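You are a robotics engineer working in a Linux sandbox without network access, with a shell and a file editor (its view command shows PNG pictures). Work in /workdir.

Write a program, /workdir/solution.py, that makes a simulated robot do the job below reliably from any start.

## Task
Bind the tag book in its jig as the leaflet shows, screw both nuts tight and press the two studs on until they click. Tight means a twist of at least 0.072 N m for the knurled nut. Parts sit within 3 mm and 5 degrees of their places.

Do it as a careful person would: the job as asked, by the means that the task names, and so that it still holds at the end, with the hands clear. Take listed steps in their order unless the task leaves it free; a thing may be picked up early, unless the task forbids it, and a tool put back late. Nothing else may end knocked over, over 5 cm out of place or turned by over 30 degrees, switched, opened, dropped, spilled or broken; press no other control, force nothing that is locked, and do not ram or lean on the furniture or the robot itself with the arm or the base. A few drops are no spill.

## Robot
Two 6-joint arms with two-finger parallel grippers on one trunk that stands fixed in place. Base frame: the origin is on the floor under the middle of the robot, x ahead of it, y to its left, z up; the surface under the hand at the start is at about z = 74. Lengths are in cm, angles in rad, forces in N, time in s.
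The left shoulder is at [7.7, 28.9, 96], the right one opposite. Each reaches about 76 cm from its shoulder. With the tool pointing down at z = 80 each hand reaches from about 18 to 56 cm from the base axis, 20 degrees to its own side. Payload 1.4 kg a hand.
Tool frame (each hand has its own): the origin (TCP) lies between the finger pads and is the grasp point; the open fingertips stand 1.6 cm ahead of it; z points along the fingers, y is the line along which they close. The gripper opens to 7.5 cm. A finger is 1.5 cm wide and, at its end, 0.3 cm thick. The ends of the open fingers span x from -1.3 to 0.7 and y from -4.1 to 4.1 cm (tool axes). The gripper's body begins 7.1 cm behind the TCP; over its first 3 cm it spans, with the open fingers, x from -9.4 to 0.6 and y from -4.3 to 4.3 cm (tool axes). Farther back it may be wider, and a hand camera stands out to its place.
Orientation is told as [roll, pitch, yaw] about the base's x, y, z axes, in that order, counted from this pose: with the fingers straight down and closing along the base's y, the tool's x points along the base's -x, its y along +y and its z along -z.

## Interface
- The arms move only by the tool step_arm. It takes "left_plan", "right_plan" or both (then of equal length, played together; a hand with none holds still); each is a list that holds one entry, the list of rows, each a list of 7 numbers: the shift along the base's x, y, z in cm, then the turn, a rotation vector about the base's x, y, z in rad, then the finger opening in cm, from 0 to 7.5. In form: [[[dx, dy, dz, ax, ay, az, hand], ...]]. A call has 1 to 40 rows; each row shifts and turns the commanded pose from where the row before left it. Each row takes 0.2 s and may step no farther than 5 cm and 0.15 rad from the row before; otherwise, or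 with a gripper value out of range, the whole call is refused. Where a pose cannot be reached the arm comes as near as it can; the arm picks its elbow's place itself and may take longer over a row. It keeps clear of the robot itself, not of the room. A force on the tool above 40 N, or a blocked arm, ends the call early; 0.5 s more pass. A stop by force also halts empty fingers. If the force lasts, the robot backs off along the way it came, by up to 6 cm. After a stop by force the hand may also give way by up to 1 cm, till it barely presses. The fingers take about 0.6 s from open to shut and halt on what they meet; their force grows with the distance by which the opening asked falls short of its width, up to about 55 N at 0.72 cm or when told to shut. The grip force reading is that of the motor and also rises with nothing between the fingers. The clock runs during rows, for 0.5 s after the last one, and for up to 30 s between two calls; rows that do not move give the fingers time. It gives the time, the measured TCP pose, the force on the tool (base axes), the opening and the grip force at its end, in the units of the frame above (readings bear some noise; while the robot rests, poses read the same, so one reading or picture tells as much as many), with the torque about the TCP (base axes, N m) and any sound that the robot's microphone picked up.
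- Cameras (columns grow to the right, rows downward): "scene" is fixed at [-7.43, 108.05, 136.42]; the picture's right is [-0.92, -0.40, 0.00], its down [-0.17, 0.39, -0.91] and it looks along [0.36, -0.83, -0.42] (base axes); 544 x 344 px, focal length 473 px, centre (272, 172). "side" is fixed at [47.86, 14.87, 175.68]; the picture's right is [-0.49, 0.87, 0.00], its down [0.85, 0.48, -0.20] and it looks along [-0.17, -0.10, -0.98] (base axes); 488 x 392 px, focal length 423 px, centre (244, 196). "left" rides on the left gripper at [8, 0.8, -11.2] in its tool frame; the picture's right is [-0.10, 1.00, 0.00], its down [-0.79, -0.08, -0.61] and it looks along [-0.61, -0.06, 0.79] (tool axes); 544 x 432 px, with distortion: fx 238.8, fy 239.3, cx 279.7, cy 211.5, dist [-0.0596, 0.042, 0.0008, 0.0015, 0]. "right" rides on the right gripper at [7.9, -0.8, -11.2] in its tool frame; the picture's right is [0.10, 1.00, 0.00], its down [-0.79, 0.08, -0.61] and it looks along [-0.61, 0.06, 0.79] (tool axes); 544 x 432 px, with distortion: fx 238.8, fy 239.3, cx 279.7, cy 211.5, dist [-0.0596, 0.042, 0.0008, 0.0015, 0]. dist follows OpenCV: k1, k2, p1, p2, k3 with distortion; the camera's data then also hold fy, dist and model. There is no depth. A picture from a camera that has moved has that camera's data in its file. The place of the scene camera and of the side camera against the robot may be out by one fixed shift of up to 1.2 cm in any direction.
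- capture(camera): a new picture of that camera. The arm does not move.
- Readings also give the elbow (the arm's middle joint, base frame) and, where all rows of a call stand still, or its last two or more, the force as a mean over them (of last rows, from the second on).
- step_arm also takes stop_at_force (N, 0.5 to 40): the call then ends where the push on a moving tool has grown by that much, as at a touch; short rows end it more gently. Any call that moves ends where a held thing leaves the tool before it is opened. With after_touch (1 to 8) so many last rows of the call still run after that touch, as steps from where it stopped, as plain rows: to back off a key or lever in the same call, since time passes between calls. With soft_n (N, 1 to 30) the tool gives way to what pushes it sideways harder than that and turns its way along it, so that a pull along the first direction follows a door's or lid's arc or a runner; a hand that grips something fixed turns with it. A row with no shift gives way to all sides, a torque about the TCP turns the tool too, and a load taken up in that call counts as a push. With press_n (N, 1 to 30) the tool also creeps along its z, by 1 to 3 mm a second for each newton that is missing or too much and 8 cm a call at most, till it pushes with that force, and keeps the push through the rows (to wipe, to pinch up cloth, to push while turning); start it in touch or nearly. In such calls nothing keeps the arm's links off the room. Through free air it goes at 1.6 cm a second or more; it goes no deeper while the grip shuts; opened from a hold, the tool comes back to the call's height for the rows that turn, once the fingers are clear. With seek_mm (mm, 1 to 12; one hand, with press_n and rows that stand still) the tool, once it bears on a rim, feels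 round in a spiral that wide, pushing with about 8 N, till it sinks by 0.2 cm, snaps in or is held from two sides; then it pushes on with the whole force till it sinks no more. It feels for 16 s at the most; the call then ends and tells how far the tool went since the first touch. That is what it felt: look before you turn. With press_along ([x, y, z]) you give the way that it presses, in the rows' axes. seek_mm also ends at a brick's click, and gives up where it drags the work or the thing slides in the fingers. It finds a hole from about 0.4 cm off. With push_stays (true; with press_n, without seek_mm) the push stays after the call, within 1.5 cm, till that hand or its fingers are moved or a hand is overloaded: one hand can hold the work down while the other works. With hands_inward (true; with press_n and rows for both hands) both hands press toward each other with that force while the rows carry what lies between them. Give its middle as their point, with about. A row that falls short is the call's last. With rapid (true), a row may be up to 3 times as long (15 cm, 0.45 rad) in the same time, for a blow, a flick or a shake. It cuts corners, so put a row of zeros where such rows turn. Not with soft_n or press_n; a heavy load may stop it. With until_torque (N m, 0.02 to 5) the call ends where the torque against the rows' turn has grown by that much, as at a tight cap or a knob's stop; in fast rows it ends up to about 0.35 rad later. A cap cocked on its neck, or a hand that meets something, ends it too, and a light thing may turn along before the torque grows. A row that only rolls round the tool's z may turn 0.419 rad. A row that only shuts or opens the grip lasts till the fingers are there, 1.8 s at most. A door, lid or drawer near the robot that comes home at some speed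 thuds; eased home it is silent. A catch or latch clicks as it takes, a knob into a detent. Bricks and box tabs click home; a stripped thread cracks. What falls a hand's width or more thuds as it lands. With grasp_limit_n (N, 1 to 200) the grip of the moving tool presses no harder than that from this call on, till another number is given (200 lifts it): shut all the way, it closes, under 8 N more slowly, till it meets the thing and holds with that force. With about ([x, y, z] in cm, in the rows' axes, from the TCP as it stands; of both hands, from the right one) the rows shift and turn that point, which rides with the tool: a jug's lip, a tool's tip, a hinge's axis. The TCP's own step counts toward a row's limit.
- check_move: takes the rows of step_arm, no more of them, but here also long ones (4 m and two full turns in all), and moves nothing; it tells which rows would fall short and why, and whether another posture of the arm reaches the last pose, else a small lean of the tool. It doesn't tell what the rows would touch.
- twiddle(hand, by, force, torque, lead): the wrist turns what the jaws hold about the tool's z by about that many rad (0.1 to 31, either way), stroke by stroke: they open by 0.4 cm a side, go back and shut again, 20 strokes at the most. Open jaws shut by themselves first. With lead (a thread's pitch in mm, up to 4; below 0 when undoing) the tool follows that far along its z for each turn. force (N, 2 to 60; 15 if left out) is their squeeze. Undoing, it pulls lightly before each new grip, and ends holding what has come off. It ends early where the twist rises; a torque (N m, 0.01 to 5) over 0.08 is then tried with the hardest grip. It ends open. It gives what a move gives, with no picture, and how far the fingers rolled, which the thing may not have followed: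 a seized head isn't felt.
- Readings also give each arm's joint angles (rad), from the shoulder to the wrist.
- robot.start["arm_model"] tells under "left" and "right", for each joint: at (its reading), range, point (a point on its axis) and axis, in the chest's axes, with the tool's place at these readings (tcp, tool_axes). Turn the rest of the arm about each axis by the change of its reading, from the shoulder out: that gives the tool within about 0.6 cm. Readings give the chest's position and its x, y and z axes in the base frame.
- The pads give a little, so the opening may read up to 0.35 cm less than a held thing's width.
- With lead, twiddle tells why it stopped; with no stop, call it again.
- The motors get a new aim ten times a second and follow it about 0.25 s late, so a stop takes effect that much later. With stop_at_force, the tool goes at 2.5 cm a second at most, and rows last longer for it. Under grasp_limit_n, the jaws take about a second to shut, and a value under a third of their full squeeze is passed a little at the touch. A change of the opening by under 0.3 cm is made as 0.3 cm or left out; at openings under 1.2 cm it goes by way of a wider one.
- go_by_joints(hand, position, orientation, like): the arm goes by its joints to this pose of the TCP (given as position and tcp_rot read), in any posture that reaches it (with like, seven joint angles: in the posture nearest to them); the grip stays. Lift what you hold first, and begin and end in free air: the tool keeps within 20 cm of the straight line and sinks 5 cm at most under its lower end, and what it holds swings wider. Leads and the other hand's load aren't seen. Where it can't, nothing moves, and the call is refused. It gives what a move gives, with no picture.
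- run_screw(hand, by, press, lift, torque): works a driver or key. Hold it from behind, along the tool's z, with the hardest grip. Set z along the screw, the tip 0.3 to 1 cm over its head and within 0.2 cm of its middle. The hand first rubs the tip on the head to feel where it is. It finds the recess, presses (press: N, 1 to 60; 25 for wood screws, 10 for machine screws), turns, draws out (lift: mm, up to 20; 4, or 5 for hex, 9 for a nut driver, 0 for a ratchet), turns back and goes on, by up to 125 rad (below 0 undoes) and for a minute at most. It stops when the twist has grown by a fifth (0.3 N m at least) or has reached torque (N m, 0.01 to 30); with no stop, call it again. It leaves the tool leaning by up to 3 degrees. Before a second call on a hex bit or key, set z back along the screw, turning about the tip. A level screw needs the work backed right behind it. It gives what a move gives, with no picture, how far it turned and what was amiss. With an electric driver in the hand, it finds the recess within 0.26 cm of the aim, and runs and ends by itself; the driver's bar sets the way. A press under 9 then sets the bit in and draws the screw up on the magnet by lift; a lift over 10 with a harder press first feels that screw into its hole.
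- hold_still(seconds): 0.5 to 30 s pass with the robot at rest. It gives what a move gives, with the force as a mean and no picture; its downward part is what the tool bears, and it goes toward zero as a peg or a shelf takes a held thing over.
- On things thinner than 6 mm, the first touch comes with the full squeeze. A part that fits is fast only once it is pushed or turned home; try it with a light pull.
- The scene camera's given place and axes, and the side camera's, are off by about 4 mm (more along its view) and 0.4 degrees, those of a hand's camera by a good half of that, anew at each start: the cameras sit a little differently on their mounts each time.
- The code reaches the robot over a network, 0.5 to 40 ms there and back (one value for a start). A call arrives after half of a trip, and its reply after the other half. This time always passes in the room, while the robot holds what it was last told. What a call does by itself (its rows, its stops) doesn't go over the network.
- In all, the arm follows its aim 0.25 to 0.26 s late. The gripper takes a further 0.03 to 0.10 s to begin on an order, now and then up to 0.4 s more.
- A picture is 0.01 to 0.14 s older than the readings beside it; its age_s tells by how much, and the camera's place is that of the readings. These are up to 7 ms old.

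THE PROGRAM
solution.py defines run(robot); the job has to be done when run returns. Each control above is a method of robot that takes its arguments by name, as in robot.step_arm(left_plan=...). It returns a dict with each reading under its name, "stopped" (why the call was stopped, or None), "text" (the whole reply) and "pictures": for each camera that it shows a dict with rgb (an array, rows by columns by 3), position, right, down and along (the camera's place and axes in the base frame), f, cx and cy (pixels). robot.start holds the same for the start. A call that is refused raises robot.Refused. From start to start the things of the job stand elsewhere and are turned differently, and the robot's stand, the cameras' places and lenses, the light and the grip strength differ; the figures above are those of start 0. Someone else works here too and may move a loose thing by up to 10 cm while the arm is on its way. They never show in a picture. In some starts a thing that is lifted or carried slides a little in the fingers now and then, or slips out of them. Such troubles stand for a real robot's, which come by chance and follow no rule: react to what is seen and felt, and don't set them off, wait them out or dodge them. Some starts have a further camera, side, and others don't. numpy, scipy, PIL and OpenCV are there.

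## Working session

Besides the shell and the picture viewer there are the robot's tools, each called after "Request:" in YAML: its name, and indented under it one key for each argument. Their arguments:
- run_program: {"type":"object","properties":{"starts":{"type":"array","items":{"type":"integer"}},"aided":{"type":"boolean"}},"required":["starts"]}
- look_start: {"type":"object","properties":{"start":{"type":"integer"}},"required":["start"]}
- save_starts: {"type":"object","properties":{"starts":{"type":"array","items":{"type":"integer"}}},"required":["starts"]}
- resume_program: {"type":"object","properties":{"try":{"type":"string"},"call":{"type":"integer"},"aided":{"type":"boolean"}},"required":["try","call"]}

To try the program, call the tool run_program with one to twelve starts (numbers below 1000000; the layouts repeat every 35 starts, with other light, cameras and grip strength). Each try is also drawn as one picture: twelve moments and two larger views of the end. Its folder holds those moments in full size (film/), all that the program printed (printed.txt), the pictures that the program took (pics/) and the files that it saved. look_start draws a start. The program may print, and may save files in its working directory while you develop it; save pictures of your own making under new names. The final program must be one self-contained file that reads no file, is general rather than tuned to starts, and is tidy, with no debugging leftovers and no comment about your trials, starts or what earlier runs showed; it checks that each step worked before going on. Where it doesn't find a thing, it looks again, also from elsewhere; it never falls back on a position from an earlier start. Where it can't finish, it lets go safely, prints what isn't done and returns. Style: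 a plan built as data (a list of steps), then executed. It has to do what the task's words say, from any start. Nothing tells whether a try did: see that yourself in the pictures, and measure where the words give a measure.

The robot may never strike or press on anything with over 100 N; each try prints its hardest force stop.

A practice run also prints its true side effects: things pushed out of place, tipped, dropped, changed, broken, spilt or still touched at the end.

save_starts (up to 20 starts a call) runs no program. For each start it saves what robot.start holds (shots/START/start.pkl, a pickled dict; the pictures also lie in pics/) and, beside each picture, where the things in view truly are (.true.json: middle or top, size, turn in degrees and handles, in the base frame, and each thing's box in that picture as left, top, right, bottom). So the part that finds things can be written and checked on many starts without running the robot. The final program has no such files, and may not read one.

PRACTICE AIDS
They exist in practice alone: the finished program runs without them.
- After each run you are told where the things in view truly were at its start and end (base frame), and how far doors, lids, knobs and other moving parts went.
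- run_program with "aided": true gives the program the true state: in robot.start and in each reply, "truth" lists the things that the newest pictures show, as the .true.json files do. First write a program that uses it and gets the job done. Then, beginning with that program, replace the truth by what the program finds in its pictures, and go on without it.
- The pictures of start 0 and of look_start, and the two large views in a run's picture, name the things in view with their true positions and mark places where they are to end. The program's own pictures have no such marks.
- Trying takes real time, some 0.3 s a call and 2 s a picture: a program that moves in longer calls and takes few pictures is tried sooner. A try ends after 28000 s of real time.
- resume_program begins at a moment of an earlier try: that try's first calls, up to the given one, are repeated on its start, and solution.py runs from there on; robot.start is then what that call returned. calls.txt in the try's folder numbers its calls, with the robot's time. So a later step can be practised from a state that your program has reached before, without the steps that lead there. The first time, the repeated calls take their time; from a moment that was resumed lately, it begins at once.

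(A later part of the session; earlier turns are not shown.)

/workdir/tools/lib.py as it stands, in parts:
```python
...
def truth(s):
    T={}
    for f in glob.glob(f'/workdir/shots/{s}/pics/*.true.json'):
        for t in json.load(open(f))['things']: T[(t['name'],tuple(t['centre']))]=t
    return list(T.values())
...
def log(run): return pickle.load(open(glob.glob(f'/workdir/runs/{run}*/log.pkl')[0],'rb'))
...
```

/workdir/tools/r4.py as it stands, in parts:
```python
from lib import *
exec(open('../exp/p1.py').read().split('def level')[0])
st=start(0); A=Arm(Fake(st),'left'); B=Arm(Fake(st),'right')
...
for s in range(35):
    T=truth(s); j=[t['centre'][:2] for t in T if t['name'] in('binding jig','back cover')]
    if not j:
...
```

View /workdir/start0/pics/000_side.png

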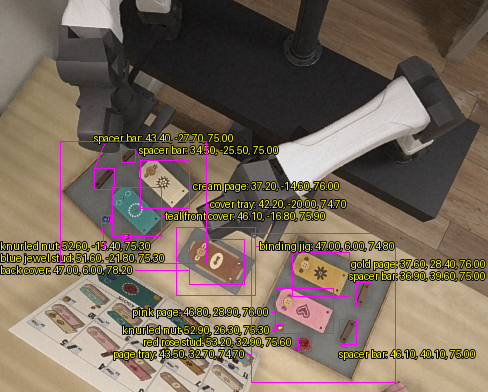

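View /workdir/start0/pics/000_scene.png

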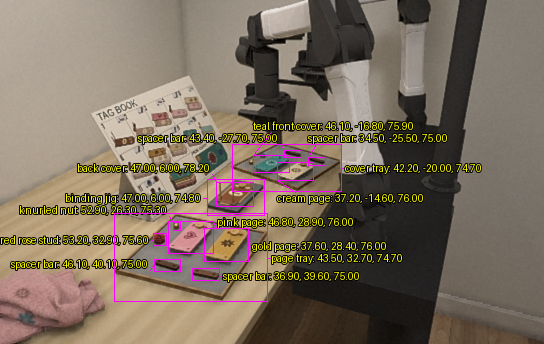

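```bash
cd /workdir/tools && python3 - <<'E'
from lib import *
for s in (0,3,9,17,1,6,25,28):
    print(s,[(t['name'][:8],t.get('centre'),t.get('yaw')) for t in truth(s) if 'foot_top_z' not in t])
print(truth(0)[0])
E
sed -i "s/T=truth(s); j=/T=[t for t in truth(s) if 'foot_top_z' in t and 'size' in t]; j=/; s/^exec(open/rad=np.radians\nexec(open/" r4.py; time python3 r4.py
```

```text
0 []
3 []
9 []
17 []
1 [('pink t-s', [66.5, 50.7, 76.2], None)]
6 []
25 []
28 []
{'name': 'spacer bar', 'centre': [46.1, 40.1, 75.0], 'size': [1.4, 5.6, 0.8], 'yaw': -91.0, 'tilt': 0, 'foot_top_z': [74.6, 75.4], 'box': [470, 178, 498, 210]}
1 52 -4 ins [-25, -30, 20, 25] b-15 Rcr-20 go-25 k-15 k-15 pi-25 r-15 sp-25 Rsp-20 sp-25 Rsp-20 Rte-20
2 57.0 1.0 ins [20, 25, 30, -40] b-20 Rcr-20 go20 k-25 k-25 pi20 r-25 sp!![(-90, -20), (-90, -10), (-90, 0), (90, 10), (90, 0)] Rsp-20 sp20 Rsp-20 Rte-20
3 57.0 -4.0 ins [30, 35, -45] b-25 Rcr-20 go30 k-30 k-20 pi30 r-25 sp!![(-90, -20), (-90, -25), (-90, -30), (90, 20), (-90, -10), (-90, 0), (90, 10), (90, 0)] Rsp-20 sp30 Rsp-10 Rte-20
4 57.0 1.0 ins [20, 25, 30, -40] b-25 Rcr-20 go20 k-25 k-25 pi20 r-25 sp!![(-90, -10), (-90, 0), (90, 0)] Rsp-20 sp20 Rsp-20 Rte-20
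6 52 6 ins [-20, -25, -30, 20] b-15 Rcr-20 go-20 k-15 k-20 pi-20 r-10 sp-20 Rsp-20 sp-20 Rsp-20 Rte-20
7 52.0 -4.0 ins [-25, -30, 20, 25] b-10 Rcr-20 go-25 k-20 k-10 pi-25 r-15 sp-25 Rsp-20 sp-25 Rsp-20 Rte-20
9 57 -4 ins [30, 35, -45] b-20 Rcr-20 go30 k-30 k-20 pi30 r-25 sp30 Rsp-20 sp30 Rsp-10 Rte-20
12 52.0 1.0 ins [-20, -25, -30, 20] b-10 Rcr-20 go-20 k-20 k-15 pi-20 r-15 sp-20 Rsp-20 sp-20 Rsp-20 Rte-20
14 52.0 1.0 ins [-20, -25, -30, 20] b-10 Rcr-20 go-20 k-15 k-15 pi-20 r-15 sp-20 Rsp-20 sp-20 Rsp-20 Rte-20
15 52.0 6.0 ins [-20, -25, -30, 20] b-10 Rcr-20 go-20 k-15 k-15 pi-20 r-10 sp-20 Rsp-20 sp-20 Rsp-20 Rte-20
17 57 -4 ins [30, 35, -45] b-25 Rcr-20 go30 k-25 k-25 pi30 r-20 sp30 Rsp-20 sp30 Rsp-10 Rte-20
18 52.0 -9.0 ins [-35, -40, -45] b-15 Rcr-20 go-35 k-20 k-15 pi-35 r-15 sp-35 Rsp-10 sp-35 Rsp-10 Rte-20
19 52.0 11.0 ins [-20, -25, -30, 20] b-20 Rcr-20 go-20 k-15 k-25 pi-20 r-15 sp-20 Rsp-25 sp-20 Rsp-25 Rte-20
20 57.0 -4.0 ins [30, 35, -45] b-25 Rcr-20 go30 k-25 k-20 pi30 r-25 sp!![(-90, -20), (-90, -10), (-90, 0), (90, 10), (90, 0)] Rsp-20 sp30 Rsp-10 Rte-20
25 52 6 ins [-20, -25, -30, 20] b-15 Rcr-20 go-20 k-15 pi-20 r-15 sp-20 Rsp-20 sp-20 Rsp-20 Rte-20
27 52.0 -9.0 ins [-35, -40, -45] b-15 Rcr-20 go-35 k-20 k-15 pi-35 r-15 sp-35 Rsp-20 sp-35 Rsp-20 Rte-20
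29 57.0 -4.0 ins [30, 35, -45] b-25 Rcr-20 go30 k-30 k-25 pi30 r-25 sp30 Rsp-20 sp30 Rsp-10 Rte-20
31 52.0 1.0 ins [-20, -25, -30, 20] b-15 Rcr-20 go-20 k-15 k-15 pi-20 r-10 sp-20 Rsp-20 sp-20 Rsp-20 Rte-20
33 52.0 -4.0 ins [-25, -30, 20, 25] b-10 Rcr-20 go-25 k-20 k-15 pi-25 r-15 sp-25 Rsp-20 sp-25 Rsp-20 Rte-20
real	0m11.108s
user	0m11.248s
sys	0m0.032s
```

```bash
cd /workdir/runs && for r in 019 020 021; do echo "## $r"; cut -c1-210 ${r}_start0/printed.txt | tail -36; done; cd ../tools; python3 - <<'E'
from lib import *
L=log('021')
for e in L:
    if e['kind']=='call' and e['r'].get('stopped'): print(e['n'],e['r']['stopped'])
print([e for e in L if e['kind']=='call' and 'snap' in e['r']['text']][0]['r']['text'])
print([e for e in L if e['kind']=='call' and 'snap' in e['r']['text']][0]['r'].keys())
E
```

```text
## 019
0 [-0.7  0.2 -8.8] [ 26.   4. -12.] 0.1  [ 1.4 -0.7 -6.7] [45.1, 11.3, 81.3] [80.5, 82.0] 72.0 [47.0, 6.0, 78.2] -90.0
1 [-0.7  0.5 -7.9] [24.  5. -7.] 0.07  [-0.1 -0.2 -5.9] [45.1, 11.3, 81.2] [80.5, 82.0] -48.0 [47.0, 6.0, 78.2] -90.0
2 [-0.9  0.5 -7.7] [21.  4. -4.] 0.09  [-0.2  0.5 -6. ] [45.1, 11.3, 81.2] [80.5, 82.0] -167.0 [47.0, 6.0, 78.2] -90.0
3 [-0.8  0.3 -7.6] [16. 11.  1.] 0.09  [-0.   0.5 -5.9] [45.1, 11.3, 81.2] [80.4, 81.9] 73.0 [47.0, 6.0, 78.2] -90.0
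4 [-0.9  0.1 -7.5] [15.  9. -3.] 0.06  [ 0.3  0.8 -5.6] [45.1, 11.3, 81.2] [80.4, 81.9] -48.0 [47.0, 6.0, 78.2] -90.0
5 [-0.7  0.2 -7. ] [22.  7. -0.] 0.08  [-0.2  0.1 -5.3] [45.1, 11.3, 81.1] [80.4, 81.9] -165.0 [47.0, 6.0, 78.2] -90.0
6 [-1.   0.4 -6.9] [10.  7. -0.] 0.09  [ 0.2  1.  -4.3] [45.1, 11.3, 81.1] [80.4, 81.9] 75.0 [47.0, 6.0, 78.2] -90.0
7 [-1.  -0.1 -5.9] [23. 12. -4.] 0.07  [-0.7  0.5 -3.7] [45.1, 11.4, 81.1] [80.3, 81.8] -45.0 [47.0, 6.0, 78.2] -90.0
8 [-0.8  0.8 -5.4] [20.  6. -0.] 0.05  [-0.4  0.8 -4.7] [45.1, 11.4, 81.1] [80.3, 81.8] -163.0 [47.0, 6.1, 78.2] -90.0
9 [-1.2  0.3 -6.6] [18.  8.  2.] 0.08  [ 0.1  0.6 -3.8] [45.1, 11.4, 81.0] [80.3, 81.8] 77.0 [47.0, 6.1, 78.2] -90.0
10 [-0.9  0.  -5.3] [15. 14.  4.] 0.08  [-0.6  1.6 -4.4] [45.1, 11.4, 81.0] [80.3, 81.8] -43.0 [47.0, 6.1, 78.2] -90.0
11 [-0.9  0.4 -6.3] [19.  9.  6.] 0.1  [ 0.5  1.4 -4. ] [45.1, 11.4, 81.0] [80.2, 81.7] -162.0 [47.0, 6.1, 78.2] -90.0
12 [-1.  -0.6 -5.6] [19. 14.  8.] 0.11  [-0.4  1.2 -3.3] [45.1, 11.4, 81.0] [80.2, 81.7] 78.0 [47.0, 6.1, 78.2] -90.0
13 [-1.  -0.  -5.1] [23.  8.  4.] 0.08  [-0.3  1.6 -4. ] [45.1, 11.4, 80.9] [80.2, 81.7] -42.0 [47.0, 6.1, 78.2] -90.0
14 [-0.2  4.5 -6.1] [ 21. -10.   1.] 0.11  [ 0.6  2.1 -2.7] [45.1, 11.4, 80.9] [80.2, 81.7] -87.0 [47.0, 6.1, 78.2] -91.0
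15 [-0.4  6.  -5.7] [14. -7.  4.] 0.14  [ 0.7  2.2 -3. ] [45.1, 11.4, 80.9] [80.2, 81.7] -89.0 [47.0, 6.1, 78.2] -91.0
16 [-0.3  5.2 -5.3] [ 8. -5.  3.] 0.15  [ 0.   1.2 -3.2] [45.1, 11.3, 80.9] [80.2, 81.7] -90.0 [47.0, 6.0, 78.2] -91.0
17 [-0.1  3.7 -5.9] [21. -4.  6.] 0.14  [ 0.1  1.4 -3.1] [45.1, 11.4, 80.9] [80.2, 81.7] -91.0 [47.0, 6.1, 78.2] -91.0
18 [-0.4  5.7 -5.8] [21. -6.  8.] 0.13  [ 1.2  2.  -2.1] [45.1, 11.4, 80.9] [80.1, 81.7] -92.0 [47.0, 6.1, 78.2] -91.0
Traceback (most recent call last):
  File "solution.py", line 694, in run
    try: main(tap)
         ~~~~^^^^^
  File "solution.py", line 816, in main
    d=rad(-85)-y; lag=arc(A,at(z,y),c,d,push=1.5,step=.12); y+=d; a=now(); tq=A.reply['left_ft_torque'][2]; s=said(A)
                      ~~~^^^^^^^^^^^^^^^^^^^^^^^^^^^^^^^^^
  File "solution.py", line 806, in arc
    A.send(aims,**kw); return (A.aim-A.joints-A.lead[:,0]-way*A.lead[:,1]-ff)*1e3
    ~~~~~~^^^^^^^^^^^
  File "solution.py", line 478, in send
    raise Interrupted(f"the {self.side} arm stopped: {self.reply['stopped']}")
<run_path>.Interrupted: the left arm stopped: stopped in row 22 (left hand): the held thing left the tool; the commanded pose is now the measured one

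## 020
[-0.3 -0.3 -8.5] 54.8
2 2.0 [-1.  -0.3 -8.6] [ 5.  7. -2.] 0.1  -50.0 78.3 -90.0
-6 -5.9 [-1.2 -0.3 -8.5] [ 6.  3. -4.] 0.14  -58.0 78.3 -90.0
-14 -14.0 [-1.5  0.  -8.9] [16.  5. -2.] 0.17  -66.0 78.3 -90.0
-22 -21.8 [-1.7  0.3 -8.8] [17. -3. -4.] 0.16  -74.0 78.3 -90.0
-24 -24.2 [-1.8  0.3 -8.8] [20. -6. -6.] 0.14  -76.0 78.3 -90.0
-27 -26.6 [-1.8  0.3 -8.8] [20. -9. -8.] 0.15  -79.0 78.3 -90.0
-29 -29.1 [-1.6  0.3 -9.3] [15. -9. -8.] 0.14  -81.0 78.3 -90.0
-32 -31.7 [-0.9  0.3 -9.2] [10. -6. -5.] 0.19  -84.0 78.3 -91.0
-34 -34.1 [-0.9  0.5 -9.2] [14. -3. -6.] 0.13  -86.0 78.3 -91.0
-37 -36.5 [-1.   0.5 -9.1] [18. -7. -9.] 0.2  -88.0 78.3 -91.0
-39 -39.1 [-1.   0.6 -9.1] [19. -5. -6.] 0.19  -91.0 78.3 -91.0
-42 -41.3 [-0.9  0.9 -9.2] [ 23.  -5. -11.] 0.19  -93.0 78.3 -91.0
-44 -43.9 [-0.8  0.9 -9. ] [17. -5. -9.] 0.2  -96.0 78.3 -91.0
-47 -46.3 [-1.  1. -9.] [ 25.  -9. -11.] 0.21  -98.0 78.3 -91.0
-49 -48.6 [-1.1  1.2 -9.1] [ 33.  -8. -14.] 0.19  -100.0 78.3 -91.0
-52 -50.9 [-1.   1.2 -9. ] [ 32.  -9. -17.] 0.2  -103.0 78.3 -91.0
-54 -53.6 [-0.9  1.3 -9.1] [ 35.  -8. -15.] 0.24  -105.0 78.3 -91.0
-57 -56.0 [-0.7  1.4 -9.1] [ 34.  -8. -16.] 0.21  -108.0 78.3 -91.0
-59 -58.4 [-0.7  1.6 -9.1] [ 33.  -7. -17.] 0.26  -110.0 78.3 -91.0
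-62 -60.7 [-0.9  1.5 -9.2] [ 43. -11. -21.] 0.28  -112.0 78.3 -91.0
-64 -63.1 [-0.6  1.5 -9.2] [ 34.  -9. -23.] 0.27  -115.0 78.3 -91.0
-67 -65.6 [-0.4  1.4 -9.2] [ 35. -12. -23.] 0.27  -117.0 78.3 -91.0
-69 -68.1 [-0.4  1.3 -9.2] [ 37. -10. -23.] 0.27  -120.0 78.3 -91.0
-72 -70.7 [-0.4  1.4 -9.3] [ 42.  -7. -22.] 0.33  -122.0 78.3 -91.0
-74 -73.0 [-0.3  1.5 -9.3] [ 42.  -6. -25.] 0.35  -124.0 78.3 -91.0
-77 -75.6 [-0.3  1.5 -9.4] [ 42.  -4. -24.] 0.35  -127.0 78.3 -91.0
-79 -78.2 [-0.2  1.6 -9.3] [ 39.  -2. -20.] 0.34  -129.0 78.3 -91.0
-82 -80.5 [-0.1  1.7 -9.2] [ 39.  -0. -25.] 0.32  -130.0 78.3 -91.0
-84 -82.9 [-0.2  1.9 -9.3] [ 43.  -1. -27.] 0.28  -130.0 78.3 -91.0
-87 -85.7 [-0.1  2.3 -9.4] [ 45.  -1. -19.] 0.3  -131.0 78.3 -91.0
-89 -88.5 [-0.1  2.2 -9.7] [ 33.   0. -14.] 0.21  -131.0 78.3 -91.0
-92 -91.1 [-0.1  2.6 -9.7] [ 35.  -3. -13.] 0.23  -131.0 78.3 -91.0
## 021
0 -75 [-1.   2.4 -9.3] 0.07 31.6   [([45.0, 11.4, 81.0], 98.0, 0), ([46.9, 6.1, 78.3], -90.0, 0)]
1 -75 [ -1.    2.2 -10. ] 0.1 32.9   [([45.0, 11.5, 81.0], -1.0, 1), ([46.9, 6.1, 78.4], -90.0, 1)]
2 -74 [ 0.   1.7 -8.5] 0.16 32.9   [([45.1, 11.4, 80.9], -96.0, 0), ([47.0, 6.1, 78.3], -91.0, 0)]
3 -10 [-0.7 -1.7 -8.4] -0.16 32.4  stopped in row 11 (left hand): the torque grew by the amount asked; the commanded pose is now the measured one  [([45.1, 11.3, 80.9], -107.0, 0), ([47.0, 6.0, 78.2], -90.0, 0)
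4 -74 [ 0.7  0.9 -8.6] 0.14 30.2   [([45.2, 11.3, 80.9], -109.0, 0), ([47.0, 6.0, 78.2], -91.0, 0)]
5 -74 [ 0.6  0.4 -9.1] 0.1 30.4   [([45.2, 11.3, 80.9], -111.0, 0), ([47.0, 6.0, 78.2], -91.0, 0)]
 at grasp [-0.9  0.1  0.4  3.4  1.2 -4.8] 0.68 [53.69 31.99 74.56]
 held [-0.  -0.1  0.   0.   0.  -0. ] 0.83 2.78 54.9
peck [-0.2 -0.4 -0.7] 0.88 0.82 
peck [ 0.8 -0.7  1.1] 0.91 0.84 
peck [-0.4  0.1 -1.7] 0.88 0.88 
3 [-1.8  0.8 -5.1] [-1.0, 0.3, 2.6] 
5 [-1.8  1.2 -5.8] [-2.4, 2.5, 5.4] 
8 [-2.7  1.5 -6.4] [-2.5, 2.8, 8.1] 
11 [-3.6  2.  -7.1] [1.2, 0.5, 9.5] 
14 [-5.   2.6 -7.7] [-0.8, 1.4, 13.2] 
17 [-5.6  2.5 -9.3] [-1.2, 1.7, 13.5] heard: snap
20 [-6.3  2.9 -9.8] [2.5, -0.9, 15.2] 
24 [ -8.8   4.1 -12.1] [1.0, 0.6, 18.6] 
33 stopped in row 11 (left hand): the torque grew by the amount asked; the commanded pose is now the measured one
clock: 1290.7
left_position: [46.12, 6.56, 81.66]
left_tcp_rot: [0.038, -0.478, -0.459]
left_ft_force: [-1.2, 1.7, 13.5]
left_mean force: [-0.65, 0.69, 14.01]
left_ft_torque: [-0.11, -0.06, 0.01]
left_opening: 2.78
left_grasp_force: 54.8
left_joint angles: [0.55, 0.625, 0.0, 1.7, 0.342, 1.651, 0.08]
left_elbow: [20.89, 20.92, 117.4]
right_position: [31.49, -35.57, 92.78]
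right_tcp_rot: [-0.028, -0.007, 0.017]
right_ft_force: [0.7, -0.3, -0.1]
right_mean force: [-0.03, -0.12, 0.12]
right_ft_torque: [0.01, 0.0, -0.02]
right_opening: 7.46
right_grasp_force: 0.0
right_joint angles: [-0.168, 0.131, 0.0, 1.894, 1.105, 1.597, -0.185]
right_elbow: [11.39, -30.89, 122.2]
left joints allow a turn about the tool's z of: [2.094, -1.92]
chest position: [-0.02, 0.01, 96.01]
chest axes: [[1.0, 0.0, 0.0002], [0.0, 1.0, 0.0001], [-0.0002, -0.0001, 1.0]]
heard: snap
dict_keys(['stopped', 'text', 'clock', 'left_position', 'left_tcp_rot', 'left_ft_force', 'left_mean force', 'left_ft_torque', 'left_opening', 'left_grasp_force', 'left_joint angles', 'left_elbow', 'right_position', 'right_tcp_rot', 'right_ft_force', 'right_mean force', 'right_ft_torque', 'right_opening', 'right_grasp_force', 'right_joint angles', 'right_elbow', "left joints allow a turn about the tool's z of", 'chest position', 'chest axes', 'heard', 'truth'])
```

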